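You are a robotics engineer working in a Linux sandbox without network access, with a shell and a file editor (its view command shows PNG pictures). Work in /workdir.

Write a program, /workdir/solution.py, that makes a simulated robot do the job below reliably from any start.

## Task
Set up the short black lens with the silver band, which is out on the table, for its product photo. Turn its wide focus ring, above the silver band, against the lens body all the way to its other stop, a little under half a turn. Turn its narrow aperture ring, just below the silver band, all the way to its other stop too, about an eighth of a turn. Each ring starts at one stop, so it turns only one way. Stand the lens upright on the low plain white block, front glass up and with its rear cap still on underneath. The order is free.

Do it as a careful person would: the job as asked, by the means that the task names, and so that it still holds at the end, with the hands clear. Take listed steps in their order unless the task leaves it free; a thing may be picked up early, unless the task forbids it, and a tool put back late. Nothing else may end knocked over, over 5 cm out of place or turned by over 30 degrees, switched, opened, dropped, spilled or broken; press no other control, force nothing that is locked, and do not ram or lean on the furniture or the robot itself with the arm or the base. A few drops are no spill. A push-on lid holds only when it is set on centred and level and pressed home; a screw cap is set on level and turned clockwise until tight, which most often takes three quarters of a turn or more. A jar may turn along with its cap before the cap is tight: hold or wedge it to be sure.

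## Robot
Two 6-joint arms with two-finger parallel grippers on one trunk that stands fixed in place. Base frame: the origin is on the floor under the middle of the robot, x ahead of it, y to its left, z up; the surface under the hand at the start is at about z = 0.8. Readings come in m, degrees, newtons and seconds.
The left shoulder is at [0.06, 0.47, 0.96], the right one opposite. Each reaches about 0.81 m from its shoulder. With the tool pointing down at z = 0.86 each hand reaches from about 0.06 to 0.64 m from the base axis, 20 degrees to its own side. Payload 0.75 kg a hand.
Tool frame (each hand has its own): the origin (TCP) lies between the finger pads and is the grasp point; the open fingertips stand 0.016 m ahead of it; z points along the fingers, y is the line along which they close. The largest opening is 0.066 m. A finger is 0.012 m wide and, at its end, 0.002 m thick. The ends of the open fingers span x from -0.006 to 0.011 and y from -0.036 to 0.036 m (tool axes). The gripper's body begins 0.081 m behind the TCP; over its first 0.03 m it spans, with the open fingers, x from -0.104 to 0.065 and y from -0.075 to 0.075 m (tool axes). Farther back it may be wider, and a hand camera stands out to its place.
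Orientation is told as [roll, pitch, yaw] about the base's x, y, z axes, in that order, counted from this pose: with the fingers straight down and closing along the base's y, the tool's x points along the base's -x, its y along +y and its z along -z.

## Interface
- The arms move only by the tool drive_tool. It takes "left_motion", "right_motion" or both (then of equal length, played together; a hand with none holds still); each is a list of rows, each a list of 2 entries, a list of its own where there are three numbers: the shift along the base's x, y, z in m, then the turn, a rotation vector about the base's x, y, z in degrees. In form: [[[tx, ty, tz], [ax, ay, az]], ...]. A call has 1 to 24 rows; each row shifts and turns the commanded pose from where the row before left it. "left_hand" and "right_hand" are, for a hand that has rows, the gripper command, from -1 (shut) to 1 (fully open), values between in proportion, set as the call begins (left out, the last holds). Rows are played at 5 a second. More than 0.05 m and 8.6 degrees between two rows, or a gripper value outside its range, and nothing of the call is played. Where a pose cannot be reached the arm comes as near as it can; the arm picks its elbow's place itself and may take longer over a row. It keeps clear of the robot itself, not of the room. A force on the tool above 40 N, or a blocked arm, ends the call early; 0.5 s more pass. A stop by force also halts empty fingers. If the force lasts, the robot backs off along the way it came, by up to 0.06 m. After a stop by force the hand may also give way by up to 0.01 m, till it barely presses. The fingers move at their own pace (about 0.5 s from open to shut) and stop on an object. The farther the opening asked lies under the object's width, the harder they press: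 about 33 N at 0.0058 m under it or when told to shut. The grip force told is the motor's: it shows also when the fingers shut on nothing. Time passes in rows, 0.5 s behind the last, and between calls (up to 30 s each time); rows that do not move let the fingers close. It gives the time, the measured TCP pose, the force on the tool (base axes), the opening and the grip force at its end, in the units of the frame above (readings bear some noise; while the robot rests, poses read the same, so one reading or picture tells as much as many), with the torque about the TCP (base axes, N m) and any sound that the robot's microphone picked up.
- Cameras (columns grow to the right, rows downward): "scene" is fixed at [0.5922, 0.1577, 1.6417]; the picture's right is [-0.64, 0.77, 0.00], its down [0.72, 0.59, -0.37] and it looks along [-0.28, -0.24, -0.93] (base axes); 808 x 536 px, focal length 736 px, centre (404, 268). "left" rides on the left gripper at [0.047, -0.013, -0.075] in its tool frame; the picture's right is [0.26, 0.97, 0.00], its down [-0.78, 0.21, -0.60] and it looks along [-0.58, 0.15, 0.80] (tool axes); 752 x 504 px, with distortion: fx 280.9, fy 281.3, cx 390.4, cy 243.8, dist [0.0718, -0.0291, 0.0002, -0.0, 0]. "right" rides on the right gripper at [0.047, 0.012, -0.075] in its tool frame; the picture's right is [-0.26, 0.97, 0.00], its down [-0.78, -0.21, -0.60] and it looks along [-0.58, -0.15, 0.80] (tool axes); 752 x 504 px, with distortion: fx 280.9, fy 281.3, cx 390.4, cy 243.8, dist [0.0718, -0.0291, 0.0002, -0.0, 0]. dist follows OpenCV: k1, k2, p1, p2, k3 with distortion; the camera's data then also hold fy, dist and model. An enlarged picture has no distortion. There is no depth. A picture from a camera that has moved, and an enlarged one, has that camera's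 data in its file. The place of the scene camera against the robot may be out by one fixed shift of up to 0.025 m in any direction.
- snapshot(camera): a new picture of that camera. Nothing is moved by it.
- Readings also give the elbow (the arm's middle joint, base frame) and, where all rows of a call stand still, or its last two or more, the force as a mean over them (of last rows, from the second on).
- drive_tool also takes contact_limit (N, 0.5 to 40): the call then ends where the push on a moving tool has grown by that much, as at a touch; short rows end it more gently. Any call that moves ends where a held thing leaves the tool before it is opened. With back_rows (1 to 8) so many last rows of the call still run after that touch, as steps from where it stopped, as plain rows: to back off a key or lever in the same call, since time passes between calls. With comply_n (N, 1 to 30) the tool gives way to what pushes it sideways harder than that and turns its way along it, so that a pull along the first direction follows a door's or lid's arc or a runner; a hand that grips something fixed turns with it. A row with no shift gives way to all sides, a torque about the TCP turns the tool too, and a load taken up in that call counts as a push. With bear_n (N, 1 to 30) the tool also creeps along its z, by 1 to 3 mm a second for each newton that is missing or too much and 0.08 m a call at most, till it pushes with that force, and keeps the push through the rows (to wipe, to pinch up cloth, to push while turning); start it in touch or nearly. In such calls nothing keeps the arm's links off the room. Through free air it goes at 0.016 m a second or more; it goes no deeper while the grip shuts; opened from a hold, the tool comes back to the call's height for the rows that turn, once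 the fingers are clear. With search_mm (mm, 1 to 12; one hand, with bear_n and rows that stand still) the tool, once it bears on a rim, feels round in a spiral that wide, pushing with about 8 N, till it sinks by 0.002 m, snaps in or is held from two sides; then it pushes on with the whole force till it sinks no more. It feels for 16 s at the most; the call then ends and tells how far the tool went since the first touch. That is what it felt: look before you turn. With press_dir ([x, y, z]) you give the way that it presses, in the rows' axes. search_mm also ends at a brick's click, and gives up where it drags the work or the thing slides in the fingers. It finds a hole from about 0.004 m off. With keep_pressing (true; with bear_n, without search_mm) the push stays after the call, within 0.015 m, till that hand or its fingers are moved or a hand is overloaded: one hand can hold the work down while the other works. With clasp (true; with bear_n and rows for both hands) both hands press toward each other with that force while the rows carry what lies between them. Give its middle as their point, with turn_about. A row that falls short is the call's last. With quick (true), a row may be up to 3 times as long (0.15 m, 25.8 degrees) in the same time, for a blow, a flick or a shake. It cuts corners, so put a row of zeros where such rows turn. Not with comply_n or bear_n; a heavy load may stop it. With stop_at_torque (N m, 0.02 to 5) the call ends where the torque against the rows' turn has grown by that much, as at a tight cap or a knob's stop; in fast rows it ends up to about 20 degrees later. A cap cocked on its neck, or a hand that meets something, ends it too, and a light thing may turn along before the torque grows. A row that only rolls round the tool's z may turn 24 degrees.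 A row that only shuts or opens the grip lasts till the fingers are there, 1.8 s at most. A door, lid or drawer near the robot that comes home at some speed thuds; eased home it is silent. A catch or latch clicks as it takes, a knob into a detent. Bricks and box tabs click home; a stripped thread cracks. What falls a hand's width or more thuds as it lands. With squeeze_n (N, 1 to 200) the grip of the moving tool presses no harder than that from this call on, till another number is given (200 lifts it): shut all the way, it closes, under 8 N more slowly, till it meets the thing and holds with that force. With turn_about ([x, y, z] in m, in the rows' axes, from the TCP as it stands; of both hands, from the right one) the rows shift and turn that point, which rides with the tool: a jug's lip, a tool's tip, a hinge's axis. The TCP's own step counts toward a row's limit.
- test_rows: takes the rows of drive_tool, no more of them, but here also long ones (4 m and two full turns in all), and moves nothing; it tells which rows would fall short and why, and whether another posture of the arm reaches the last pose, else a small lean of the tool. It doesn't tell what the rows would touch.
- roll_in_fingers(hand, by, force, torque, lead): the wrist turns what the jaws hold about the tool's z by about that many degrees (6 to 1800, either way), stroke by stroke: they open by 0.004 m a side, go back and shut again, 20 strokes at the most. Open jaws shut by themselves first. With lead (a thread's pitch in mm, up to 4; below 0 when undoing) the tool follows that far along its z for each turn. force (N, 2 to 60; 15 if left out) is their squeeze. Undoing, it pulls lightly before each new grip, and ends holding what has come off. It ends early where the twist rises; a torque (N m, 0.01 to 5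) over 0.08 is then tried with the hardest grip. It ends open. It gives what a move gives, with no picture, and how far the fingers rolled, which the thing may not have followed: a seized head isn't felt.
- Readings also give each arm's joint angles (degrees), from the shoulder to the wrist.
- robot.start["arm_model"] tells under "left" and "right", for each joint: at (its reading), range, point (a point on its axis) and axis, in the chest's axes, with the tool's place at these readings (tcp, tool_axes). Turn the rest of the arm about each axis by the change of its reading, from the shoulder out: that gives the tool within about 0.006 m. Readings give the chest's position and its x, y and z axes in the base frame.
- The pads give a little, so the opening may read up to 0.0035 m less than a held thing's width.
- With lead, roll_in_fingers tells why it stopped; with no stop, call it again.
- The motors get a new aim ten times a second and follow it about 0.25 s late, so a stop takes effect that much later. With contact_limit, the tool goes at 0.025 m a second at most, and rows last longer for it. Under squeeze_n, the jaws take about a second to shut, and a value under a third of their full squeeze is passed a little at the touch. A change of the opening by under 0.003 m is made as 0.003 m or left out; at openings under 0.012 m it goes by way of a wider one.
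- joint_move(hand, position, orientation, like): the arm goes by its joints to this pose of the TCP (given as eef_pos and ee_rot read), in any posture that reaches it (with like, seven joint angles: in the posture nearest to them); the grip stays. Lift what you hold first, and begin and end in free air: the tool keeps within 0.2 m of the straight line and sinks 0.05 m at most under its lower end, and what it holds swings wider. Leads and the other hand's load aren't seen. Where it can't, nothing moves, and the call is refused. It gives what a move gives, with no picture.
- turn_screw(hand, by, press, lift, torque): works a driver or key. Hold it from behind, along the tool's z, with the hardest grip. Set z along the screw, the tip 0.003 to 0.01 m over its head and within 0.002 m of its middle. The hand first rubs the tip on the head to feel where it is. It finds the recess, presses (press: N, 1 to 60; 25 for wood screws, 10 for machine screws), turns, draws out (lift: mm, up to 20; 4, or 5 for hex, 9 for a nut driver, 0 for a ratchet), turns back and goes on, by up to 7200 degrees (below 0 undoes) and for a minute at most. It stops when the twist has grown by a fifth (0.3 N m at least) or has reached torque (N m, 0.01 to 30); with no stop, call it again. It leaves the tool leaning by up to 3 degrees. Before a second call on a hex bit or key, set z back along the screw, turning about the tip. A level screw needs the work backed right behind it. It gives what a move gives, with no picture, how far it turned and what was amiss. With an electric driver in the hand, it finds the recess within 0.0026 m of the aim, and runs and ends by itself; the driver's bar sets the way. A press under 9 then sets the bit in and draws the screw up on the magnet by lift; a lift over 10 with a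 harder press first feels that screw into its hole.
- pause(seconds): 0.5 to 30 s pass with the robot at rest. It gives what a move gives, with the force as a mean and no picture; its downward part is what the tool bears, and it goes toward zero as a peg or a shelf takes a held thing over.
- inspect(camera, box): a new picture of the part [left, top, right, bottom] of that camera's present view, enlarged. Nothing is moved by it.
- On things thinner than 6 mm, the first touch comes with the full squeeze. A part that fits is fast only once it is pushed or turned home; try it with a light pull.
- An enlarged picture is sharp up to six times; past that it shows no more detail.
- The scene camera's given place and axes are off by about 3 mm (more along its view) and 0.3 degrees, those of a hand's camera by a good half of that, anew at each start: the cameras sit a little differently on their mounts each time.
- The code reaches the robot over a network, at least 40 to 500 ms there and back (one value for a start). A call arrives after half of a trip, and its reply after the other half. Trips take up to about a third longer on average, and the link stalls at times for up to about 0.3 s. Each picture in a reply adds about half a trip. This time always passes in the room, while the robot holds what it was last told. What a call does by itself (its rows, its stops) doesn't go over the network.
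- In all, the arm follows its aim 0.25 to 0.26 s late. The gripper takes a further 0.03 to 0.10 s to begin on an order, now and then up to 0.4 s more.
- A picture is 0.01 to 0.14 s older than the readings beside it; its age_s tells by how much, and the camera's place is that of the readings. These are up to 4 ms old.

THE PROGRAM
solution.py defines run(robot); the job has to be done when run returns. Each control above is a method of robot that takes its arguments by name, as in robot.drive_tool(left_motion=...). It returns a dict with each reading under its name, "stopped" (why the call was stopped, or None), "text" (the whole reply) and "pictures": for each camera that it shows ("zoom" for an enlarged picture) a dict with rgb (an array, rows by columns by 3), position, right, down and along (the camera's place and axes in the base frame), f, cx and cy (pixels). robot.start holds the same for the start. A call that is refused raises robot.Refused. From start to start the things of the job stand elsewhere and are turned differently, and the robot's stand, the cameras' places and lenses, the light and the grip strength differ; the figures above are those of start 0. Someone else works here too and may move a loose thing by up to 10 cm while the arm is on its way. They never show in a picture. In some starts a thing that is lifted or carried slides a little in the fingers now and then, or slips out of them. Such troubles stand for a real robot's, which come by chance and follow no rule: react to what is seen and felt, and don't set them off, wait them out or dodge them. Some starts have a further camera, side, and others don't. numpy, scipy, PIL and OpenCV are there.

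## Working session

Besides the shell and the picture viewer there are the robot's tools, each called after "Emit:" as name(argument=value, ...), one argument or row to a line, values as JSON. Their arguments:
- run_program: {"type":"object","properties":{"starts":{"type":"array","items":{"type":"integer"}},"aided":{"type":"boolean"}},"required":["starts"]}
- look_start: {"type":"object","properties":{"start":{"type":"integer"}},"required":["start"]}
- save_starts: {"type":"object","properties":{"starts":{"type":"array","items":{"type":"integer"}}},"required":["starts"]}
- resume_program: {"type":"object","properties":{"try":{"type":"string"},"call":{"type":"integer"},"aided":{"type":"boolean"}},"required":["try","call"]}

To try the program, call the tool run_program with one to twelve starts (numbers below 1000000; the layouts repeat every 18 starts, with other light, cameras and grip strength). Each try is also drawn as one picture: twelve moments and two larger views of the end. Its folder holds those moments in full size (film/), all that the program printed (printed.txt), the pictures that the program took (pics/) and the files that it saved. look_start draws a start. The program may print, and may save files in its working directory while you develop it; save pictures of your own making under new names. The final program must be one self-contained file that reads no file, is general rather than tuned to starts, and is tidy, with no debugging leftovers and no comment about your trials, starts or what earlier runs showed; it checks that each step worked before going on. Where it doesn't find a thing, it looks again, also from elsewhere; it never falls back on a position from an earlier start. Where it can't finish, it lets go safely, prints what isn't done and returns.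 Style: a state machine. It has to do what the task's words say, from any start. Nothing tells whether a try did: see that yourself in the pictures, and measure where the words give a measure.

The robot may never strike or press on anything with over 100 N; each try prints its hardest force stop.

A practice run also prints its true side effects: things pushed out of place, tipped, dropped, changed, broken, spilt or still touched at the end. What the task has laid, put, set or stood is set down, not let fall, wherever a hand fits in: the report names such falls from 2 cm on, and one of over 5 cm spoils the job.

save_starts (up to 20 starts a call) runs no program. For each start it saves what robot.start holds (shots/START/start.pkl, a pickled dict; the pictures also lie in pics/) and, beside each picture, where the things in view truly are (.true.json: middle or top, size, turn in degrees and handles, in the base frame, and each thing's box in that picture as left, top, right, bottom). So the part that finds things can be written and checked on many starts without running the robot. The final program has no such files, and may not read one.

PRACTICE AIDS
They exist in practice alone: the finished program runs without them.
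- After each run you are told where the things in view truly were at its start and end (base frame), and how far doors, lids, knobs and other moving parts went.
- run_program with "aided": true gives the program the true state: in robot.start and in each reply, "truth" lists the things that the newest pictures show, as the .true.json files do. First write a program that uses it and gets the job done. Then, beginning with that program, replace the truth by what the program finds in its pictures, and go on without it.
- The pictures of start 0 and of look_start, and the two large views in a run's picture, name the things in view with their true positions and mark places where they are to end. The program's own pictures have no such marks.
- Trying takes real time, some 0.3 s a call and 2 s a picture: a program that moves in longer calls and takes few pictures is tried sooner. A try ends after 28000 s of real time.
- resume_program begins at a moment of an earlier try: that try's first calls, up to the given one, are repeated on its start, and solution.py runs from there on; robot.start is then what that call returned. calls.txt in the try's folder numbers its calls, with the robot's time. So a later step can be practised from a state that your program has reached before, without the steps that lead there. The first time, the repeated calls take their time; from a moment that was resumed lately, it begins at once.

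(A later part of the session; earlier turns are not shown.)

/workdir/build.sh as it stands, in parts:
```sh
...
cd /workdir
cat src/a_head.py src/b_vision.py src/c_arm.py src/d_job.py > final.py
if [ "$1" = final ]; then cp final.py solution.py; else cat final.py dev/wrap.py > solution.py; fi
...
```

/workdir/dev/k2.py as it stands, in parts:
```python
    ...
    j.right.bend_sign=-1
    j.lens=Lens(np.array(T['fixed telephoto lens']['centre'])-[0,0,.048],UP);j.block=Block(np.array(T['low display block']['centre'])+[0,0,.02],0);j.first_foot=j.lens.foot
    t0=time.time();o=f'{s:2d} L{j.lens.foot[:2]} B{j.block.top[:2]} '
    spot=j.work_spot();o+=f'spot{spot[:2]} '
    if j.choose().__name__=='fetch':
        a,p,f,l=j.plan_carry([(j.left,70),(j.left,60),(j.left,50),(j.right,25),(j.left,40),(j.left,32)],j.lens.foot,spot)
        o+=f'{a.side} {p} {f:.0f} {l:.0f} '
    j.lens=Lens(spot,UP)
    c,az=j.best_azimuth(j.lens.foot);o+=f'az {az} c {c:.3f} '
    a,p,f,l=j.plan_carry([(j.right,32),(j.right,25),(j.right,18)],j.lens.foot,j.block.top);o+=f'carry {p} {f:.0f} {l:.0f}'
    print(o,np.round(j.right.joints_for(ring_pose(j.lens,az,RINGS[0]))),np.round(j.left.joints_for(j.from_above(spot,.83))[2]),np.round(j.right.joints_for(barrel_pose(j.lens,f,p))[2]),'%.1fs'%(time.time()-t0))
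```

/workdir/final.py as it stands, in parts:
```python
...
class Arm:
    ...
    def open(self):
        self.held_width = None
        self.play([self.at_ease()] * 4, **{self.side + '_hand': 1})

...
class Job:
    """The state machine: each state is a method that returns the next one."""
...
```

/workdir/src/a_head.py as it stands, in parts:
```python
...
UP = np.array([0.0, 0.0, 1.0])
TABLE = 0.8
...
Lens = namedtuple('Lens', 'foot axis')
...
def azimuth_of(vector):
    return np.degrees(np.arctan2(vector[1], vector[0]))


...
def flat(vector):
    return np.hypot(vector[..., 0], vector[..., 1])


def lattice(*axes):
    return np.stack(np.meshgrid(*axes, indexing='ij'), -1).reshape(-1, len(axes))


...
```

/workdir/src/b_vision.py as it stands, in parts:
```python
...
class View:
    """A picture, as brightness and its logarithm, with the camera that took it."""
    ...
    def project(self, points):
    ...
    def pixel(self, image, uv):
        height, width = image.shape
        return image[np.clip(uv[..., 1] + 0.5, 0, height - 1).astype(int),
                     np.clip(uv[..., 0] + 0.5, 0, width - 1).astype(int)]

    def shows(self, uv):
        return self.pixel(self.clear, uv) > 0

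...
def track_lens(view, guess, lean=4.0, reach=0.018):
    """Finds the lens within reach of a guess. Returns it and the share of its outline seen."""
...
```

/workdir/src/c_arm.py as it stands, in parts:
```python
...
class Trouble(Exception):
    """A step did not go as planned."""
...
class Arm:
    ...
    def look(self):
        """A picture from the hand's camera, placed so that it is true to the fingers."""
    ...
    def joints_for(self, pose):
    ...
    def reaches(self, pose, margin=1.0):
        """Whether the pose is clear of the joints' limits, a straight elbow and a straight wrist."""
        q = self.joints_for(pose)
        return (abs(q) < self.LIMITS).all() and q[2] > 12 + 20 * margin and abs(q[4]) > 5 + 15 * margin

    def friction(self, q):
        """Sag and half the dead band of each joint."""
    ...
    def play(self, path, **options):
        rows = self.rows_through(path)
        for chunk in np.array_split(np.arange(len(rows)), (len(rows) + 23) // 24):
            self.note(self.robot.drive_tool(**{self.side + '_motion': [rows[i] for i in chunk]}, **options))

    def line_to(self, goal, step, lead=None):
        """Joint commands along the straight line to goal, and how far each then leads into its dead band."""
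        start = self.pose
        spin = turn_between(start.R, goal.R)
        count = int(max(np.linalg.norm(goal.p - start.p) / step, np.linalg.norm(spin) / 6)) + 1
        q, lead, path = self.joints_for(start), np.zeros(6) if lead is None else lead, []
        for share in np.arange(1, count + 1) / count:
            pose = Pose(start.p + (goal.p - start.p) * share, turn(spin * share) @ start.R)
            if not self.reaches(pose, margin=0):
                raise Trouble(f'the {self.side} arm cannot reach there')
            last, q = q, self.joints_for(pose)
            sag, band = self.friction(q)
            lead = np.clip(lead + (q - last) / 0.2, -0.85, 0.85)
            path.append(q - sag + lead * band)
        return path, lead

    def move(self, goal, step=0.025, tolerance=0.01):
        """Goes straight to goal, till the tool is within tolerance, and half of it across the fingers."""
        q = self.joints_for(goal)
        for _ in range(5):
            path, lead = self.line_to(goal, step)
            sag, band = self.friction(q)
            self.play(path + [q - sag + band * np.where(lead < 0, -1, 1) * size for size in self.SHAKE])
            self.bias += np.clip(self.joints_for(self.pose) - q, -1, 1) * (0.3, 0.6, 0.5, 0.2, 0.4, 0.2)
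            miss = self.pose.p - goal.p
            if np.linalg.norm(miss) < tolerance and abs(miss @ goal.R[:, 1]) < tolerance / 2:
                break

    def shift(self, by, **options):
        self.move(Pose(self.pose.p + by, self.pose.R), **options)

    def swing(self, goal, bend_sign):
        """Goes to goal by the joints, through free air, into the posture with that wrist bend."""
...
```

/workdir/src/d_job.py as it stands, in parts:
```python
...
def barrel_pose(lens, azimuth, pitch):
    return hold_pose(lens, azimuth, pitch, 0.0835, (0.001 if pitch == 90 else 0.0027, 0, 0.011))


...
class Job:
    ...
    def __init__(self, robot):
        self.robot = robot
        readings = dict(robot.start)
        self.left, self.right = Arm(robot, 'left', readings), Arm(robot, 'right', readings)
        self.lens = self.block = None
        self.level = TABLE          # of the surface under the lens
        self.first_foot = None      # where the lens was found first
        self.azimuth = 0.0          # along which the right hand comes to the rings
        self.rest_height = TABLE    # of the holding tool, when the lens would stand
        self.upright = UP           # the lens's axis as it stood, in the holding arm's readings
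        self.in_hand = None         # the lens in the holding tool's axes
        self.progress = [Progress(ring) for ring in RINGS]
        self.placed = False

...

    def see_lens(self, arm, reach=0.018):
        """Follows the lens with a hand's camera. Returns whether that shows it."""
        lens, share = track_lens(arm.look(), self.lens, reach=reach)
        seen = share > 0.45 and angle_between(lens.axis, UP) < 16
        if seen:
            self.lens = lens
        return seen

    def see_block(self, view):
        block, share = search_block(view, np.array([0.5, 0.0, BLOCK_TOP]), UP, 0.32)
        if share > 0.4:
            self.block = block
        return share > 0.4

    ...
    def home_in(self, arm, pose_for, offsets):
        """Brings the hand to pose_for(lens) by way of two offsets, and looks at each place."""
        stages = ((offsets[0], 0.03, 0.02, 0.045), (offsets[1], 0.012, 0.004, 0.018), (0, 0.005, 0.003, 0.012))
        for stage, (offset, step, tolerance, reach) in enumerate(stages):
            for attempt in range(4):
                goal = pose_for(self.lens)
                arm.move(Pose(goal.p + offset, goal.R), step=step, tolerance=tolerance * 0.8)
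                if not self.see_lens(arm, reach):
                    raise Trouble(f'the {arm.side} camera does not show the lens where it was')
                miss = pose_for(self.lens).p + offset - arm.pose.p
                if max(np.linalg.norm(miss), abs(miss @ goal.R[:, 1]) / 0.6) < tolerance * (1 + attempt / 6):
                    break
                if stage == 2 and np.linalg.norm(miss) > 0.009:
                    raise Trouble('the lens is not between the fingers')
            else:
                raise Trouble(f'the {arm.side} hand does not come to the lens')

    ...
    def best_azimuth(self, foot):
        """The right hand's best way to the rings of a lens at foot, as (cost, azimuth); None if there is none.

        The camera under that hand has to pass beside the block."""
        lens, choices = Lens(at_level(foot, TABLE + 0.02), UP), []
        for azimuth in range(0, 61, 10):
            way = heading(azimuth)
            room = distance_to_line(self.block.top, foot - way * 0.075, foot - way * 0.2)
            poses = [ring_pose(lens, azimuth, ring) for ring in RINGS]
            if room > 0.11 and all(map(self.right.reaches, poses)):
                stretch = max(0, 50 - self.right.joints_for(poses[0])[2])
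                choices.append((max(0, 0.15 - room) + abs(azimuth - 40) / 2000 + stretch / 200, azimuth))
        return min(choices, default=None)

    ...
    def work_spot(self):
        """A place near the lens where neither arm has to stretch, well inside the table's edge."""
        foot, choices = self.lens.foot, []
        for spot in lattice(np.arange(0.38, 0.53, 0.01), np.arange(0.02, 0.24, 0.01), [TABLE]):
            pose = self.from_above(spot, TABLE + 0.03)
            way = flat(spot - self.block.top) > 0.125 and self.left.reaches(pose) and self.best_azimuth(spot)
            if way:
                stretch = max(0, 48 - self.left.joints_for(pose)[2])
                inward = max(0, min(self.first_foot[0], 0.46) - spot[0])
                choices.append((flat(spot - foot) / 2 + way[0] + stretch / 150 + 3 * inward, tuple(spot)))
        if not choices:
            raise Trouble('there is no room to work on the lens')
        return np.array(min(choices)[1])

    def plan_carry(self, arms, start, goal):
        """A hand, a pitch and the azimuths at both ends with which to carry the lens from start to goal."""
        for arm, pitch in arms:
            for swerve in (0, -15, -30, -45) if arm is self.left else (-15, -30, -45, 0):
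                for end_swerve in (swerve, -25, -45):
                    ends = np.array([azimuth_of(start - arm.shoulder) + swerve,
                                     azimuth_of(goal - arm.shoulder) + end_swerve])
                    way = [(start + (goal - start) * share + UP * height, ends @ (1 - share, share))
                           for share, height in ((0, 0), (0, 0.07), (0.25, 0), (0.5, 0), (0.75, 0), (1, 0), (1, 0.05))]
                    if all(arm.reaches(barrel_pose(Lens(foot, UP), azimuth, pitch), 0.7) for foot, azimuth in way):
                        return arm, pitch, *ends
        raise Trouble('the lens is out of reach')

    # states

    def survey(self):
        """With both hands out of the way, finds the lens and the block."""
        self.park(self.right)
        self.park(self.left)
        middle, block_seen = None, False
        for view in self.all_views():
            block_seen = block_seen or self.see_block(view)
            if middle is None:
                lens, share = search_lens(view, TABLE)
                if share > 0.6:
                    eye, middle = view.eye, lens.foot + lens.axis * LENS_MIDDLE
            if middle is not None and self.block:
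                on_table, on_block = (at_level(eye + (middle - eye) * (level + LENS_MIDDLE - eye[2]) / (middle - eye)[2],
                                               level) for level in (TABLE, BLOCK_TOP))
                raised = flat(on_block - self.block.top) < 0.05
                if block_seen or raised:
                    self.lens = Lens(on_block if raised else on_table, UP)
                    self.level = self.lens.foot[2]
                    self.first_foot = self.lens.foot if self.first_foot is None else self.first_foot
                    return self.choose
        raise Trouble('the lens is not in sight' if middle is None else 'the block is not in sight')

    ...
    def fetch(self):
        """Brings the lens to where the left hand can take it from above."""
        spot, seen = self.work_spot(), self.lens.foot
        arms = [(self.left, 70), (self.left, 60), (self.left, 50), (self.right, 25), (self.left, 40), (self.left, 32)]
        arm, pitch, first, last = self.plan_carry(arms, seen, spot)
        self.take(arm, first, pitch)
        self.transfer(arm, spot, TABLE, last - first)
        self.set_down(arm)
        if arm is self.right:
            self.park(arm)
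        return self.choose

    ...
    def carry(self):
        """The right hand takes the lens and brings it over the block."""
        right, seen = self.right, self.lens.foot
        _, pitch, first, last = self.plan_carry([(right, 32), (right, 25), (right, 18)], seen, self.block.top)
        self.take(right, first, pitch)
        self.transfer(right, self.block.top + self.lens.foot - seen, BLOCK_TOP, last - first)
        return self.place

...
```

View /workdir/pics/a.jpg

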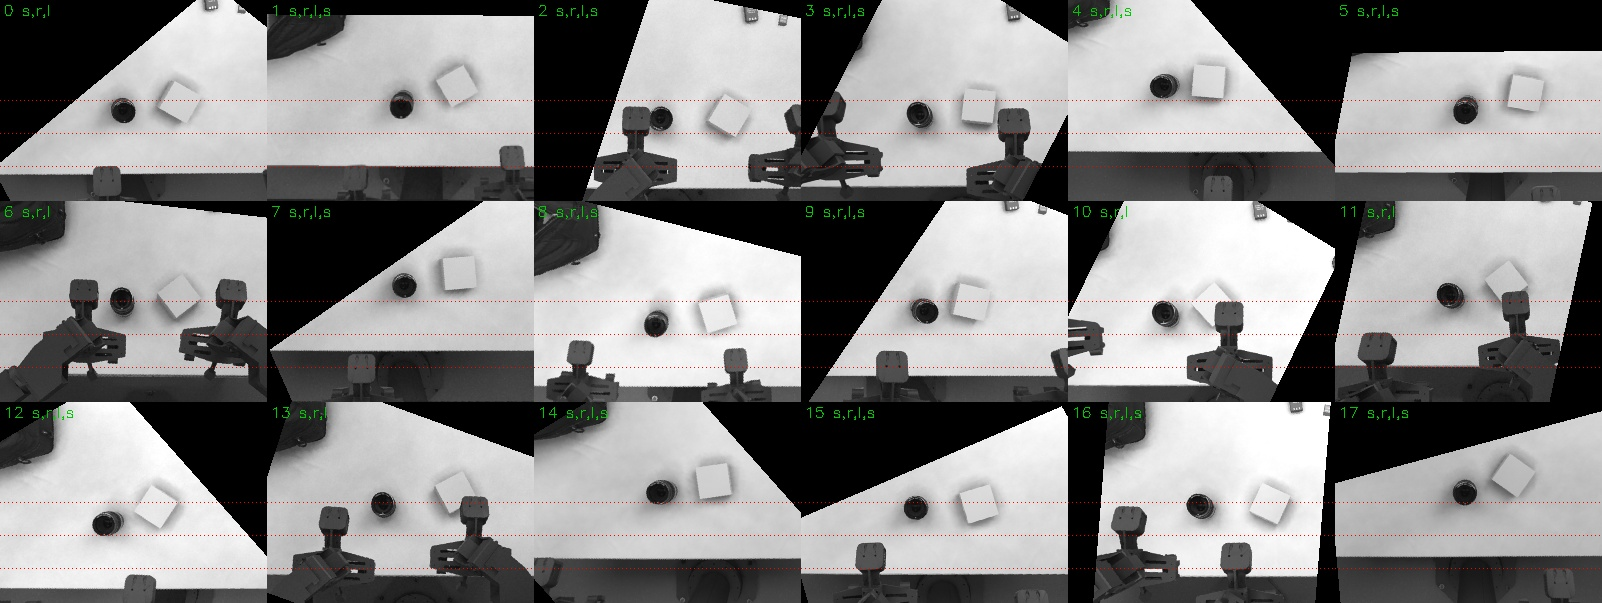

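```bash
cd /workdir; python3 dev/g1.py | head -70; python3 - <<'P'
exec(open('/workdir/final.py').read())
import pickle
class R: pass
r=R();r.start=pickle.load(open('/workdir/shots/0/start.pkl','rb'));j=Job(r);print(j.left.upper,j.left.fore,j.left.hand)
P
```

```text
149 [64.71 45.57 79.67] lag [-0.09  1.57  0.27] model [0.  1.4 0.5] [0.2  1.2  0.47] tau [-0.47  1.88  1.38]
151 [62.11 55.54 60.07] lag [-0.13  1.53  0.65] model [0.   1.66 0.5 ] [0.2  1.32 0.47] tau [-0.78  1.12  1.79]
153 [62.75 54.54 63.18] lag [0.01 1.49 0.43] model [0.   1.63 0.5 ] [0.2  1.31 0.47] tau [0.11 0.31 0.12]
155 [61.06 62.78 48.41] lag [-0.2   1.82  0.18] model [0.   1.79 0.5 ] [0.2  1.39 0.47] tau [-0.62  1.65  1.43]
156 [61.23 62.61 48.72] lag [-0.09  1.73  0.33] model [0.   1.79 0.5 ] [0.2  1.38 0.47] tau [ 0.79  1.07 -1.17]
158 [60.32 63.94 44.88] lag [-0.04  1.74  0.62] model [0.   1.81 0.5 ] [0.2  1.4  0.47] tau [-0.1   0.62 -0.16]
160 [60.48 63.58 44.99] lag [-0.08  1.63  0.93] model [0.   1.81 0.5 ] [0.2  1.4  0.47] tau [-0.74  1.32  2.17]
162 [60.48 63.64 44.79] lag [-0.08  1.69  0.73] model [0.   1.81 0.5 ] [0.2  1.4  0.47] tau [-0.51  0.02  0.07]
163 [60.47 63.62 44.76] lag [-0.09  1.68  0.71] model [0.   1.81 0.5 ] [0.2  1.4  0.47] tau [-0.98  0.99  2.26]
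[60.47 63.62 43.86] lag [-0.09  2.73  0.74] [-0.57  4.33  4.39]
[60.47 63.62 42.66] lag [-0.09  3.66  0.7 ] [-0.57  8.04  5.69]
[60.47 63.52 41.06] lag [-0.09  4.36  0.5 ] [-0.18  9.    5.48]
[60.47 63.42 39.16] lag [-0.09  4.92  0.26] [ 0.53 10.02  4.64]
[60.47 63.32 38.36] lag [-0.09  5.31  1.42] [ 1.83 12.91  4.9 ]

012_start0 17 left [-40.81  35.46  77.59] lag [-0.12  0.69  0.25] model [0.   1.27 0.5 ] [0.2  1.18 0.47] tau [ 0.07 -1.45 -1.41]
012_start0 18 left [-40.79  35.65  77.87] lag [-0.1   0.57  0.2 ] model [0.   1.27 0.5 ] [0.2  1.17 0.47] tau [-0.2  -0.9  -0.98]
012_start0 19 left [-40.84  36.05  78.13] lag [-0.15  0.66  0.15] model [0.   1.27 0.5 ] [0.2  1.18 0.47] tau [-0.21 -0.99 -1.36]
012_start0 20 left [-40.83  36.09  78.44] lag [-0.14  0.37  0.16] model [0.   1.27 0.5 ] [0.2  1.17 0.47] tau [-0.22 -3.53 -3.87]
012_start0 21 left [-40.8   36.07  78.61] lag [-0.11  0.03  0.03] model [0.   1.27 0.5 ] [0.2  1.17 0.47] tau [ 0.01 -5.14 -4.03]
012_start0 66 left [-40.55  49.17  46.99] lag [-0.04  2.23  0.55] model [0.   1.53 0.5 ] [0.2  1.34 0.47] tau [-0.51 -1.44 -6.09]
012_start0 134 left [-40.29  49.24  49.61] lag [-0.02  2.17  0.58] model [0.   1.52 0.5 ] [0.2  1.34 0.47] tau [-0.37  0.32 -2.01]
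012_start0 141 left [-40.17  49.79  51.79] lag [0.   1.24 0.3 ] model [0.   1.52 0.5 ] [0.2  1.33 0.47] tau [ 0.03 -0.49 -2.39]
012_start0 142 left [-40.13  49.78  52.04] lag [0.04 0.75 0.13] model [0.   1.52 0.5 ] [0.2  1.33 0.47] tau [-0.58 -3.2  -3.45]
012_start0 143 left [-40.13  49.75  52.15] lag [ 0.04  0.52 -0.17] model [0.   1.52 0.5 ] [0.2  1.33 0.47] tau [-0.03 -4.13 -3.39]
012_start0 165 right [60.56 63.6  40.52] lag [-0.06  0.91  0.17] model [0.   1.83 0.5 ] [0.2  1.41 0.47] tau [-1.52  4.44  5.42]
012_start0 166 right [60.56 63.55 40.53] lag [-0.06  0.56 -0.08] model [0.   1.83 0.5 ] [0.2  1.41 0.47] tau [-0.48  2.26  2.02]
012_start0 167 right [60.57 63.63 40.45] lag [-0.05  0.34 -0.35] model [0.   1.83 0.5 ] [0.2  1.41 0.47] tau [-0.06  0.9   2.15]
012_start0 194 right [61.05 61.16 49.24] lag [0.   0.88 0.42] model [0.   1.77 0.5 ] [0.2  1.38 0.47] tau [-0.69  2.6   1.49]
012_start0 195 right [61.   61.13 49.62] lag [-0.04  0.5   0.49] model [0.   1.77 0.5 ] [0.2  1.38 0.47] tau [0.44 2.23 1.93]
012_start0 196 right [61.03 61.09 49.65] lag [-0.01  0.1   0.42] model [0.   1.77 0.5 ] [0.2  1.38 0.47] tau [-0.57  0.7   0.95]
012_start0 222 right [60.28 61.35 45.6 ] lag [-0.    0.99  0.2 ] model [0.   1.79 0.5 ] [0.2  1.39 0.47] tau [-0.15  1.8   1.08]
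012_start0 223 right [60.27 61.33 46.02] lag [-0.01  0.66  0.35] model [0.   1.79 0.5 ] [0.2  1.39 0.47] tau [0.48 2.42 0.75]
012_start0 224 right [60.26 61.35 46.21] lag [-0.02  0.34  0.37] model [0.   1.79 0.5 ] [0.2  1.39 0.47] tau [ 0.18  1.05 -0.74]
012_start0 247 right [60.45 60.41 48.88] lag [0.07 0.83 0.35] model [0.   1.77 0.5 ] [0.2  1.38 0.47] tau [-1.62  3.2   4.01]
012_start0 248 right [60.38 60.42 48.78] lag [-0.    0.49 -0.04] model [0.   1.77 0.5 ] [0.2  1.38 0.47] tau [-1.18  2.95  3.79]
012_start0 249 right [60.42 60.34 48.96] lag [0.04 0.07 0.  ] model [0.   1.77 0.5 ] [0.2  1.38 0.47] tau [-0.22 -0.12  0.29]
012_start3 51 left [-42.12  49.43  46.12] lag [0.07 1.98 0.8 ] model [0.   1.53 0.5 ] [0.2  1.34 0.47] tau [0.45 3.56 2.37]
012_start3 116 left [-42.2   50.13  48.71] lag [0.02 2.2  0.79] model [0.   1.53 0.5 ] [0.2  1.34 0.47] tau [0.1  5.3  5.54]
012_start3 136 left [-41.73  50.2   48.65] lag [0.1  2.3  0.69] model [0.   1.53 0.5 ] [0.2  1.34 0.47] tau [ 0.97  1.75 -0.46]
012_start3 143 left [-41.77  50.48  49.89] lag [0.11 1.35 0.61] model [0.   1.53 0.5 ] [0.2  1.34 0.47] tau [ 0.28 -0.57 -2.72]
012_start3 144 left [-41.76  50.46  50.32] lag [0.12 0.76 0.59] model [0.   1.53 0.5 ] [0.2  1.34 0.47] tau [ 0.02 -1.8  -2.17]
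012_start3 145 left [-41.79  50.59  50.43] lag [0.09 0.7  0.25] model [0.   1.53 0.5 ] [0.2  1.34 0.47] tau [ 0.01 -1.65 -1.26]
012_start3 146 left [-41.77  50.52  50.7 ] lag [0.11 0.44 0.1 ] model [0.   1.53 0.5 ] [0.2  1.34 0.47] tau [ 0.45 -7.32 -7.89]
012_start3 147 left [-41.79  50.49  50.82] lag [ 0.09  0.2  -0.18] model [0.   1.53 0.5 ] [0.2  1.34 0.47] tau [-0.2  -6.86 -6.56]
012_start3 169 right [60.44 53.18 60.9 ] lag [-0.02  0.82 -0.77] model [0.   1.64 0.5 ] [0.2  1.32 0.47] tau [-1.99  3.39  5.  ]
012_start3 170 right [60.64 53.21 60.82] lag [ 0.18  0.49 -1.15] model [0.   1.64 0.5 ] [0.2  1.32 0.47] tau [-0.73  0.45  1.59]
012_start3 171 right [60.62 53.14 60.99] lag [ 0.16  0.04 -1.11] model [0.   1.64 0.5 ] [0.2  1.31 0.47] tau [0.44 0.52 0.03]
012_start3 201 right [53.67 32.35 94.78] lag [0.03 0.58 0.45] model [0.   1.14 0.5 ] [0.2  1.07 0.47] tau [ 0.13 -0.86 -1.41]
012_start3 202 right [53.63 33.03 94.77] lag [-0.    0.8   0.16] model [0.   1.15 0.5 ] [0.2  1.07 0.47] tau [-0.2  -1.48 -0.96]
012_start3 203 right [53.66 33.23 94.85] lag [0.02 0.53 0.06] model [0.   1.15 0.5 ] [0.2  1.07 0.47] tau [ 0.05 -1.84 -1.87]
012_start3 204 right [53.64 33.47 94.81] lag [ 0.    0.29 -0.14] model [0.   1.15 0.5 ] [0.2  1.07 0.47] tau [ 0.23 -3.35 -2.36]
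0.3058532000813462 0.30003138169198235 0.1998139384527516
```

```bash
cd /workdir; cp -r src src_v2; python3 - <<'P'
import re
def sub(f,a,b,n=1):
    s=open(f).read();assert s.count(a)>=1,(f,a);open(f,'w').write(s.replace(a,b) if n==0 else s.replace(a,b,n))
V,A,J,H='src/b_vision.py','src/c_arm.py','src/d_job.py','src/a_head.py'
s=open(V).read().rstrip('\n')+'''


def table_edge(view):
    """How far ahead of the robot the bright table top begins, as far as the picture shows."""
    ahead = np.arange(0.15, 0.6, 0.01)
    uv = view.project(lattice(ahead, np.arange(-0.2, 0.3, 0.01), [TABLE]))
    gray = view.pixel(view.gray, uv) * view.shows(uv)
    bright = gray > np.percentile(gray, 95) - 0.5
    return ahead[np.argmax(bright.reshape(len(ahead), -1).mean(1) > 0.15)]

'''
open(V,'w').write(s+'\n')
sub(A,'''        """Goes straight to goal, till the tool is within tolerance, and half of it across the fingers."""
        q = self.joints_for(goal)
        for _ in range(5):
            path, lead = self.line_to(goal, step)
            sag, band = self.friction(q)
            self.play(path + [q - sag + band * np.where(lead < 0, -1, 1) * size for size in self.SHAKE])
''','''        """Goes straight to goal, till the tool is within tolerance, and half of it across the fingers.

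        Under a load the joints' friction alone can trip the stop on force: then it goes on more slowly."""
        q, stops = self.joints_for(goal), 0
        for _ in range(5):
            path, lead = self.line_to(goal, step / (1 + stops))
            sag, band = self.friction(q)
            try:
                self.play(path + [q - sag + band * np.where(lead < 0, -1, 1) * size for size in self.SHAKE])
            except Stopped:
                stops += 1
                if stops > 2 or not self.held_width:
                    raise
                continue
''')
sub(A,'''        count = int(max(np.linalg.norm(goal.p - start.p) / step, np.linalg.norm(spin) / 6)) + 1
        q, lead, path = self.joints_for(start), np.zeros(6) if lead is None else lead, []
''','''        q, lead, path = self.joints_for(start), np.zeros(6), []
        hoist = (q[1] - self.joints_for(goal)[1]) * bool(self.held_width)
        count = int(max(np.linalg.norm(goal.p - start.p) / step, np.linalg.norm(spin) / 6, hoist / 0.9)) + 1
''')
sub(A,'def line_to(self, goal, step, lead=None):','def line_to(self, goal, step):')
sub(J,'''        self.first_foot = None      # where the lens was found first
''','''        self.edge = np.inf          # how far ahead the table is known to begin
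''')
sub(J,'''                    self.first_foot = self.lens.foot if self.first_foot is None else self.first_foot
''','')
sub(J,'''            block_seen = block_seen or self.see_block(view)
''','''            block_seen = block_seen or self.see_block(view)
            self.edge = min(self.edge, table_edge(view))
''')
sub(J,'''                stretch = max(0, 50 - self.right.joints_for(poses[0])[2])
''','''                stretch = max(0, 72 - self.right.joints_for(poses[0])[2])
''')
sub(J,'''        for spot in lattice(np.arange(0.38, 0.53, 0.01), np.arange(0.02, 0.24, 0.01), [TABLE]):
''','''        for spot in lattice(np.arange(max(self.edge + 0.08, 0.35), 0.53, 0.01), np.arange(0.0, 0.24, 0.01), [TABLE]):
''')
sub(J,'''                stretch = max(0, 48 - self.left.joints_for(pose)[2])
                inward = max(0, min(self.first_foot[0], 0.46) - spot[0])
                choices.append((flat(spot - foot) / 2 + way[0] + stretch / 150 + 3 * inward, tuple(spot)))
''','''                stretch = max(0, 52 - self.left.joints_for(pose)[2])
                choices.append((flat(spot - foot) / 2 + way[0] + stretch / 150, tuple(spot)))
''')
sub(J,'[(right, 32), (right, 25), (right, 18)]','[(right, 20), (right, 28)]')
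sub(J,'''    def see_lens(self, arm, reach=0.018):''','''    def see_lens(self, arm, reach=0.018, lean=4.0):''')
sub(J,'track_lens(arm.look(), self.lens, reach=reach)','track_lens(arm.look(), self.lens, lean, reach)')
P
./build.sh; python3 - <<'P'
s=open('/workdir/dev/k2.py').read()
s=s.replace("j.first_foot=j.lens.foot","j.edge=table_edge(View(r.start['pictures']['scene']))").replace("[(j.right,32),(j.right,25),(j.right,18)]","[(j.right,20),(j.right,28)]").replace("o=f'{s:2d} L","o=f'{s:2d} e{j.edge:.2f} L").replace("o+=f'{a.side} {p} {f:.0f} {l:.0f} '","o+=f'{a.side} {p} {f:.0f} {l:.0f} q2={a.joints_for(barrel_pose(j.lens,f,p))[2]:.0f} '")
s=s.replace("np.round(j.right.joints_for(barrel_pose(j.lens,f,p))[2])","np.round(j.right.joints_for(barrel_pose(j.lens,f,p))[2:5]),np.round(j.right.joints_for(barrel_pose(Lens(j.block.top,UP),l,p))[2:5])")
open('/workdir/dev/k2.py','w').write(s)
P
python3 dev/k2.py
```

```text
 0 e0.28 L[0.49 0.09] B[ 0.509 -0.076] spot[0.42 0.1 ] left 70 -41 -46 q2=62 az 40 c 0.004 carry 20 43 26 [ 65.  63.  71.  50. -31. -36.] 53.0 [ 73.  53. -25.] [ 94.  47. -29.] 1.6s
 1 e0.31 L[0.49 0.04] B[ 0.539 -0.118] spot[0.41 0.09] left 70 -45 -47 q2=49 az 40 c 0.000 carry 20 43 21 [ 65.  61.  75.  48. -33. -34.] 53.0 [ 77.  49. -27.] [ 95.  46. -29.] 1.1s
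 2 e0.24 L[0.44 0.09] B[ 0.452 -0.107] spot[0.41 0.09] az 40 c 0.000 carry 20 43 28 [ 65.  61.  75.  48. -33. -34.] 53.0 [ 77.  49. -27.] [109.  41. -35.] 1.5s
 3 e0.25 L[0.44 0.09] B[ 0.47  -0.073] spot[0.41 0.09] az 40 c 0.000 carry 20 43 29 [ 65.  61.  75.  48. -33. -34.] 53.0 [ 77.  49. -27.] [101.  44. -32.] 1.4s
 4 e0.35 L[0.54 0.14] B[0.552 0.02 ] spot[0.43 0.11] left 70 -35 -44 q2=59 az 50 c 0.014 carry 20 42 30 [ 60.  63.  70.  24. -24. -19.] 53.0 [ 69.  56. -24.] [ 66.  69. -21.] 0.3s
 5 e0.29 L[0.49 0.04] B[ 0.531 -0.127] spot[0.41 0.09] left 70 -45 -47 q2=49 az 40 c 0.000 carry 20 43 21 [ 65.  61.  75.  48. -33. -34.] 53.0 [ 77.  49. -27.] [ 98.  45. -30.] 0.8s
 6 e0.28 L[0.49 0.09] B[ 0.514 -0.07 ] spot[0.42 0.1 ] left 70 -41 -46 q2=62 az 40 c 0.004 carry 20 43 26 [ 65.  63.  71.  50. -31. -36.] 53.0 [ 73.  53. -25.] [ 92.  48. -29.] 1.2s
 7 e0.36 L[0.54 0.04] B[ 0.573 -0.118] spot[0.44 0.11] left 60 -42 -43 q2=49 az 50 c 0.022 carry 20 42 19 [ 59.  64.  68.  23. -23. -18.] 50.0 [ 67.  58. -23.] [ 88.  50. -27.] 0.3s
 8 e0.25 L[0.44 0.09] B[ 0.465 -0.085] spot[0.42 0.1 ] az 40 c 0.004 carry 20 43 29 [ 65.  63.  71.  50. -31. -36.] 53.0 [ 73.  53. -25.] [104.  43. -33.] 0.9s
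 9 e0.28 L[0.49 0.09] B[ 0.512 -0.049] spot[0.42 0.1 ] left 70 -41 -46 q2=62 az 40 c 0.003 carry 20 43 28 [ 65.  63.  71.  50. -31. -36.] 53.0 [ 73.  53. -25.] [ 89.  49. -27.] 1.3s
10 e0.25 L[0.44 0.14] B[0.471 0.009] spot[0.39 0.11] az 40 c 0.002 carry 20 45 34 [ 68.  62.  71.  54. -33. -39.] 63.0 [ 75.  51. -26.] [ 85.  52. -26.] 0.6s
11 e0.31 L[0.49 0.09] B[ 0.532 -0.063] spot[0.42 0.1 ] left 70 -41 -46 q2=62 az 40 c 0.004 carry 20 43 26 [ 65.  63.  71.  50. -31. -36.] 53.0 [ 73.  53. -25.] [ 88.  50. -27.] 0.8s
12 e0.25 L[0.44 0.09] B[ 0.485 -0.04 ] spot[0.42 0.1 ] az 40 c 0.004 carry 20 43 30 [ 65.  63.  71.  50. -31. -36.] 53.0 [ 73.  53. -25.] [ 92.  48. -29.] 1.2s
13 e0.29 L[0.49 0.09] B[ 0.531 -0.114] spot[0.42 0.1 ] left 70 -41 -46 q2=62 az 40 c 0.004 carry 20 43 22 [ 65.  63.  71.  50. -31. -36.] 53.0 [ 73.  53. -25.] [ 96.  46. -30.] 1.1s
14 e0.34 L[0.54 0.04] B[ 0.57 -0.1 ] spot[0.42 0.1 ] left 60 -42 -46 q2=49 az 40 c 0.004 carry 20 43 21 [ 65.  63.  70.  50. -31. -36.] 53.0 [ 73.  53. -25.] [ 86.  52. -26.] 0.6s
15 e0.29 L[0.49 0.09] B[ 0.5   -0.087] spot[0.42 0.1 ] left 70 -41 -46 q2=62 az 40 c 0.004 carry 20 43 26 [ 65.  63.  71.  50. -31. -36.] 53.0 [ 73.  53. -25.] [ 98.  45. -30.] 1.1s
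16 e0.28 L[0.49 0.04] B[ 0.502 -0.152] spot[0.41 0.09] left 70 -45 -47 q2=49 az 40 c 0.000 carry 20 43 21 [ 65.  61.  75.  48. -33. -34.] 53.0 [ 77.  49. -27.] [107.  42. -34.] 1.2s
17 e0.34 L[0.54 0.04] B[ 0.584 -0.098] spot[0.42 0.1 ] left 60 -42 -46 q2=49 az 40 c 0.004 carry 20 43 20 [ 65.  63.  71.  50. -31. -36.] 53.0 [ 73.  53. -25.] [ 82.  54. -25.] 0.6s
```

```bash
cd /workdir; python3 - <<'P'
def sub(f,a,b,n=1):
    s=open(f).read();assert s.count(a)>=1,(f,a);open(f,'w').write(s.replace(a,b) if n==0 else s.replace(a,b,n))
V,A,J,H='src/b_vision.py','src/c_arm.py','src/d_job.py','src/a_head.py'
s=open(J).read()
i,k=s.index('    def plan_carry'),s.index('    # states')
s=s[:i]+'''    def plan_carry(self, grips, start, goal):
        """A hand, its pitch and its azimuths at both ends with which to carry the lens from start to goal.

        Of the grips that reach, the first is taken that leaves the elbow well bent."""
        best = np.inf, None
        for arm, pitch in grips:
            for swerve in (0, -15, -30, -45) if arm is self.left else (-15, -30, -45, 0):
                for end_swerve in (swerve, -25, -45):
                    ends = np.array([azimuth_of(start - arm.shoulder) + swerve,
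                                     azimuth_of(goal - arm.shoulder) + end_swerve])
                    way = [barrel_pose(Lens(start + (goal - start) * share + UP * height, UP),
                                       ends @ (1 - share, share), pitch)
                           for share, height in ((0, 0), (0, 0.07), (0.25, 0), (0.5, 0), (0.75, 0), (1, 0), (1, 0.05))]
                    stretch = max(0, 60 - min(arm.joints_for(pose)[2] for pose in (way[0], way[-2])))
                    if stretch < best[0] - 3 and all(arm.reaches(pose, 0.7) for pose in way):
                        best = stretch, (arm, pitch, *ends)
        if best[1] is None:
            raise Trouble('the lens is out of reach')
        return best[1]

'''+s[k:]
open(J,'w').write(s)
sub(J,'''        arms = [(self.left, 70), (self.left, 60), (self.left, 50), (self.right, 25), (self.left, 40), (self.left, 32)]
        arm, pitch, first, last = self.plan_carry(arms, seen, spot)
''','''        grips = [(self.left, pitch) for pitch in (70, 60, 50, 40, 30)] + [(self.right, 20)]
        arm, pitch, first, last = self.plan_carry(grips, seen, spot)
''')
sub(J,'''        stages = ((offsets[0], 0.03, 0.02, 0.045), (offsets[1], 0.012, 0.004, 0.018), (0, 0.005, 0.003, 0.012))
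        for stage, (offset, step, tolerance, reach) in enumerate(stages):
''','''        stages = ((offsets[0], 0.03, 0.02, 0.045, 4.0), (offsets[1], 0.012, 0.004, 0.018, 4.0),
                  (0, 0.005, 0.003, 0.012, 0.4))
        for stage, (offset, step, tolerance, reach, lean) in enumerate(stages):
''')
sub(J,'if not self.see_lens(arm, reach):','if not self.see_lens(arm, reach, lean):')
sub('dev/k2.py','[(j.left,70),(j.left,60),(j.left,50),(j.right,25),(j.left,40),(j.left,32)]','[(j.left,p) for p in(70,60,50,40,30)]+[(j.right,20)]')
P
./build.sh; python3 dev/k2.py | cut -c1-120
```

```text
 0 e0.28 L[0.49 0.09] B[ 0.509 -0.076] spot[0.42 0.1 ] left 70 -41 -46 q2=62 az 40 c 0.004 carry 20 43 26 [ 65.  63.  71
 1 e0.31 L[0.49 0.04] B[ 0.539 -0.118] spot[0.41 0.09] left 60 -45 -47 q2=63 az 40 c 0.000 carry 20 43 21 [ 65.  61.  75
 2 e0.24 L[0.44 0.09] B[ 0.452 -0.107] spot[0.41 0.09] az 40 c 0.000 carry 20 43 28 [ 65.  61.  75.  48. -33. -34.] 53.0
 3 e0.25 L[0.44 0.09] B[ 0.47  -0.073] spot[0.41 0.09] az 40 c 0.000 carry 20 43 29 [ 65.  61.  75.  48. -33. -34.] 53.0
 4 e0.35 L[0.54 0.14] B[0.552 0.02 ] spot[0.43 0.11] left 70 -35 -44 q2=59 az 50 c 0.014 carry 20 42 30 [ 60.  63.  70. 
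 5 e0.29 L[0.49 0.04] B[ 0.531 -0.127] spot[0.41 0.09] left 60 -45 -47 q2=63 az 40 c 0.000 carry 20 43 21 [ 65.  61.  75
 6 e0.28 L[0.49 0.09] B[ 0.514 -0.07 ] spot[0.42 0.1 ] left 70 -41 -46 q2=62 az 40 c 0.004 carry 20 43 26 [ 65.  63.  71
 7 e0.36 L[0.54 0.04] B[ 0.573 -0.118] spot[0.44 0.11] left 50 -42 -68 q2=62 az 50 c 0.022 carry 20 42 19 [ 59.  64.  68
 8 e0.25 L[0.44 0.09] B[ 0.465 -0.085] spot[0.42 0.1 ] az 40 c 0.004 carry 20 43 29 [ 65.  63.  71.  50. -31. -36.] 53.0
 9 e0.28 L[0.49 0.09] B[ 0.512 -0.049] spot[0.42 0.1 ] left 70 -41 -46 q2=62 az 40 c 0.003 carry 20 43 28 [ 65.  63.  71
10 e0.25 L[0.44 0.14] B[0.471 0.009] spot[0.39 0.11] az 40 c 0.002 carry 20 45 34 [ 68.  62.  71.  54. -33. -39.] 63.0 [
11 e0.31 L[0.49 0.09] B[ 0.532 -0.063] spot[0.42 0.1 ] left 70 -41 -46 q2=62 az 40 c 0.004 carry 20 43 26 [ 65.  63.  71
12 e0.25 L[0.44 0.09] B[ 0.485 -0.04 ] spot[0.42 0.1 ] az 40 c 0.004 carry 20 43 30 [ 65.  63.  71.  50. -31. -36.] 53.0
13 e0.29 L[0.49 0.09] B[ 0.531 -0.114] spot[0.42 0.1 ] left 70 -41 -46 q2=62 az 40 c 0.004 carry 20 43 22 [ 65.  63.  71
14 e0.34 L[0.54 0.04] B[ 0.57 -0.1 ] spot[0.42 0.1 ] left 50 -42 -71 q2=62 az 40 c 0.004 carry 20 43 21 [ 65.  63.  70. 
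15 e0.29 L[0.49 0.09] B[ 0.5   -0.087] spot[0.42 0.1 ] left 70 -41 -46 q2=62 az 40 c 0.004 carry 20 43 26 [ 65.  63.  71
16 e0.28 L[0.49 0.04] B[ 0.502 -0.152] spot[0.41 0.09] left 60 -45 -47 q2=63 az 40 c 0.000 carry 20 43 21 [ 65.  61.  75
17 e0.34 L[0.54 0.04] B[ 0.584 -0.098] spot[0.42 0.1 ] left 50 -42 -71 q2=62 az 40 c 0.004 carry 20 43 20 [ 65.  63.  71
```

Emit:
run_program(
  starts=[0,1,2,4,7,10],
  aided=true,
)

```text
start 0: the program ran to its end; ended at 367 s after 179 calls; force stops 0; side effects: none; picture: runs/014_start0/film.png
truly, at the start (base frame, m): focus ring middle [0.49, 0.09, 0.857], turned to 0.0 degrees (shut 0.0, open 150.0); fixed telephoto aperture ring middle [0.49, 0.09, 0.818], turned to 0.0 degrees (shut 0.0, open 45.0); rear lens cap middle [0.49, 0.09, 0.806], turned -90.0 degrees; low display block middle [0.509, -0.076, 0.82], turned -120.0 degrees; fixed telephoto lens middle [0.49, 0.09, 0.848], turned -90.0 degrees; zip pull middle [0.662, 0.32, 0.86], turned -169.0 degrees
truly, at the end (base frame, m): focus ring middle [0.514, -0.073, 0.897], turned to 149.9 degrees (shut 0.0, open 150.0); fixed telephoto aperture ring middle [0.514, -0.073, 0.858], turned to 45.0 degrees (shut 0.0, open 45.0); rear lens cap middle [0.514, -0.073, 0.846], turned 139.0 degrees; low display block middle [0.509, -0.076, 0.82], turned -120.0 degrees; fixed telephoto lens middle [0.514, -0.073, 0.888], turned 139.0 degrees; fifty-five millimetre lens cap middle [0.65, -0.42, 0.802], turned -90.0 degrees; zip pull middle [0.662, 0.32, 0.86], turned -169.0 degrees
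truly, parts that move: focus ring turns from 0 (shut) to 150 (open) degrees: 0 at the start, 0 to 150 on the way, 149.9 at the end; fixed telephoto aperture ring turns from 0 (shut) to 45 (open) degrees: 0 at the start, 0 to 45 on the way, 45 at the end
fetch: the lens has left the left hand
Done.

start 1: the program ran to its end; ended at 334 s after 188 calls; force stops 0; side effects: none; picture: runs/014_start1/film.png
truly, at the start (base frame, m): focus ring middle [0.49, 0.04, 0.857], turned to 0.0 degrees (shut 0.0, open 150.0); fixed telephoto aperture ring middle [0.49, 0.04, 0.818], turned to 0.0 degrees (shut 0.0, open 45.0); rear lens cap middle [0.49, 0.04, 0.806], turned -90.0 degrees; low display block middle [0.539, -0.118, 0.82], turned 30.0 degrees; fixed telephoto lens middle [0.49, 0.04, 0.848], turned -90.0 degrees; zip pull middle [0.662, 0.27, 0.86], turned -169.0 degrees
truly, at the end (base frame, m): focus ring middle [0.542, -0.121, 0.897], turned to 150.0 degrees (shut 0.0, open 150.0); fixed telephoto aperture ring middle [0.542, -0.121, 0.858], turned to 45.0 degrees (shut 0.0, open 45.0); rear lens cap middle [0.542, -0.121, 0.846], turned 131.0 degrees; low display block middle [0.539, -0.118, 0.82], turned 30.0 degrees; fixed telephoto lens middle [0.542, -0.121, 0.888], turned 131.0 degrees; fifty-five millimetre lens cap middle [0.65, -0.47, 0.802], turned -90.0 degrees; zip pull middle [0.662, 0.27, 0.86], turned -169.0 degrees
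truly, parts that move: focus ring turns from 0 (shut) to 150 (open) degrees: 0 at the start, 0 to 150 on the way, 150 at the end; fixed telephoto aperture ring turns from 0 (shut) to 45 (open) degrees: 0 at the start, 0 to 45 on the way, 45 at the end; battery door turns from 0 (shut) to 110 (open) degrees: 0 at the start, 0 to 0 on the way, 0 at the end; card door turns from 0 (shut) to 120 (open) degrees: -0 at the start, -0 to -0 on the way, -0 at the end
Done.

start 2: the program ran to its end; ended at 280 s after 172 calls; force stops 0; side effects: none; picture: runs/014_start2/film.png
truly, at the start (base frame, m): focus ring middle [0.44, 0.09, 0.857], turned to 0.0 degrees (shut 0.0, open 150.0); fixed telephoto aperture ring middle [0.44, 0.09, 0.818], turned to 0.0 degrees (shut 0.0, open 45.0); rear lens cap middle [0.44, 0.09, 0.806], turned -90.0 degrees; low display block middle [0.452, -0.107, 0.82], turned 59.0 degrees; fixed telephoto lens middle [0.44, 0.09, 0.848], turned -90.0 degrees; zip pull middle [0.612, 0.32, 0.86], turned -169.0 degrees; zip pull middle [0.69, 0.26, 0.849], turned -91.0 degrees; zip pull middle [0.741, 0.294, 1.031], turned -84.0 degrees
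truly, at the end (base frame, m): focus ring middle [0.452, -0.103, 0.897], turned to 150.0 degrees (shut 0.0, open 150.0); fixed telephoto aperture ring middle [0.452, -0.103, 0.858], turned to 45.0 degrees (shut 0.0, open 45.0); rear lens cap middle [0.452, -0.103, 0.846], turned 138.0 degrees; low display block middle [0.452, -0.107, 0.82], turned 59.0 degrees; fixed telephoto lens middle [0.452, -0.103, 0.888], turned 138.0 degrees; fifty-five millimetre lens cap middle [0.6, -0.42, 0.802], turned -90.0 degrees; memory card middle [0.736, -0.273, 0.801], turned -100.0 degrees
truly, parts that move: focus ring turns from 0 (shut) to 150 (open) degrees: 0 at the start, 0 to 150 on the way, 150 at the end; fixed telephoto aperture ring turns from 0 (shut) to 45 (open) degrees: 0 at the start, 0 to 45 on the way, 45 at the end
Done.

start 4: the program ran to its end; ended at 307 s after 170 calls; force stops 0; side effects: none; picture: runs/014_start4/film.png
truly, at the start (base frame, m): focus ring middle [0.54, 0.14, 0.857], turned to 0.0 degrees (shut 0.0, open 150.0); fixed telephoto aperture ring middle [0.54, 0.14, 0.818], turned to 0.0 degrees (shut 0.0, open 45.0); rear lens cap middle [0.54, 0.14, 0.806], turned -90.0 degrees; low display block middle [0.552, 0.02, 0.82], turned 176.0 degrees; fixed telephoto lens middle [0.54, 0.14, 0.848], turned -90.0 degrees
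truly, at the end (base frame, m): focus ring middle [0.555, 0.021, 0.897], turned to 150.0 degrees (shut 0.0, open 150.0); fixed telephoto aperture ring middle [0.555, 0.021, 0.858], turned to 45.0 degrees (shut 0.0, open 45.0); rear lens cap middle [0.555, 0.021, 0.846], turned 114.0 degrees; low display block middle [0.552, 0.02, 0.82], turned 176.0 degrees; fixed telephoto lens middle [0.555, 0.021, 0.888], turned 114.0 degrees; fifty-five millimetre lens cap middle [0.7, -0.37, 0.802], turned -90.0 degrees
truly, parts that move: focus ring turns from 0 (shut) to 150 (open) degrees: 0 at the start, 0 to 150 on the way, 150 at the end; fixed telephoto aperture ring turns from 0 (shut) to 45 (open) degrees: 0 at the start, 0 to 45 on the way, 45 at the end
Done.

start 7: the program ran to its end; ended at 350 s after 208 calls; force stops 0; side effects: none; picture: runs/014_start7/film.png
truly, at the start (base frame, m): focus ring middle [0.54, 0.04, 0.857], turned to 0.0 degrees (shut 0.0, open 150.0); fixed telephoto aperture ring middle [0.54, 0.04, 0.818], turned to 0.0 degrees (shut 0.0, open 45.0); rear lens cap middle [0.54, 0.04, 0.806], turned -90.0 degrees; low display block middle [0.573, -0.118, 0.82], turned 5.0 degrees; fixed telephoto lens middle [0.54, 0.04, 0.848], turned -90.0 degrees; zip pull middle [0.712, 0.27, 0.86], turned -169.0 degrees
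truly, at the end (base frame, m): focus ring middle [0.58, -0.121, 0.897], turned to 150.0 degrees (shut 0.0, open 150.0); fixed telephoto aperture ring middle [0.58, -0.121, 0.858], turned to 45.0 degrees (shut 0.0, open 45.0); rear lens cap middle [0.58, -0.121, 0.846], turned 106.0 degrees; low display block middle [0.573, -0.118, 0.82], turned 5.0 degrees; fixed telephoto lens middle [0.58, -0.121, 0.888], turned 106.0 degrees
truly, parts that move: focus ring turns from 0 (shut) to 150 (open) degrees: 0 at the start, 0 to 150 on the way, 150 at the end; fixed telephoto aperture ring turns from 0 (shut) to 45 (open) degrees: 0 at the start, 0 to 45 on the way, 45 at the end; card door turns from 0 (shut) to 120 (open) degrees: -0 at the start, -0 to -0 on the way, -0 at the end
fetch: the lens has left the left hand
Done.

start 10: the program ran to its end; ended at 332 s after 167 calls; force stops 0; side effects: none; picture: runs/014_start10/film.png
truly, at the start (base frame, m): focus ring middle [0.44, 0.14, 0.857], turned to 0.0 degrees (shut 0.0, open 150.0); fixed telephoto aperture ring middle [0.44, 0.14, 0.818], turned to 0.0 degrees (shut 0.0, open 45.0); rear lens cap middle [0.44, 0.14, 0.806], turned -90.0 degrees; low display block middle [0.471, 0.009, 0.82], turned -137.0 degrees; fixed telephoto lens middle [0.44, 0.14, 0.848], turned -90.0 degrees; zip pull middle [0.612, 0.37, 0.86], turned -169.0 degrees; zip pull middle [0.741, 0.343, 1.031], turned -84.0 degrees; zip pull middle [0.69, 0.31, 0.849], turned -91.0 degrees
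truly, at the end (base frame, m): focus ring middle [0.476, 0.009, 0.897], turned to 150.0 degrees (shut 0.0, open 150.0); fixed telephoto aperture ring middle [0.476, 0.009, 0.858], turned to 45.0 degrees (shut 0.0, open 45.0); rear lens cap middle [0.476, 0.009, 0.846], turned 137.0 degrees; low display block middle [0.471, 0.009, 0.82], turned -137.0 degrees; fixed telephoto lens middle [0.476, 0.009, 0.888], turned 137.0 degrees; fifty-five millimetre lens cap middle [0.6, -0.37, 0.802], turned -90.0 degrees; zip pull middle [0.612, 0.37, 0.86], turned -169.0 degrees; memory card middle [0.736, -0.223, 0.801], turned -100.0 degrees
truly, parts that move: focus ring turns from 0 (shut) to 150 (open) degrees: 0 at the start, 0 to 150 on the way, 150 at the end; fixed telephoto aperture ring turns from 0 (shut) to 45 (open) degrees: 0 at the start, 0 to 45 on the way, 45 at the end
Done.
```

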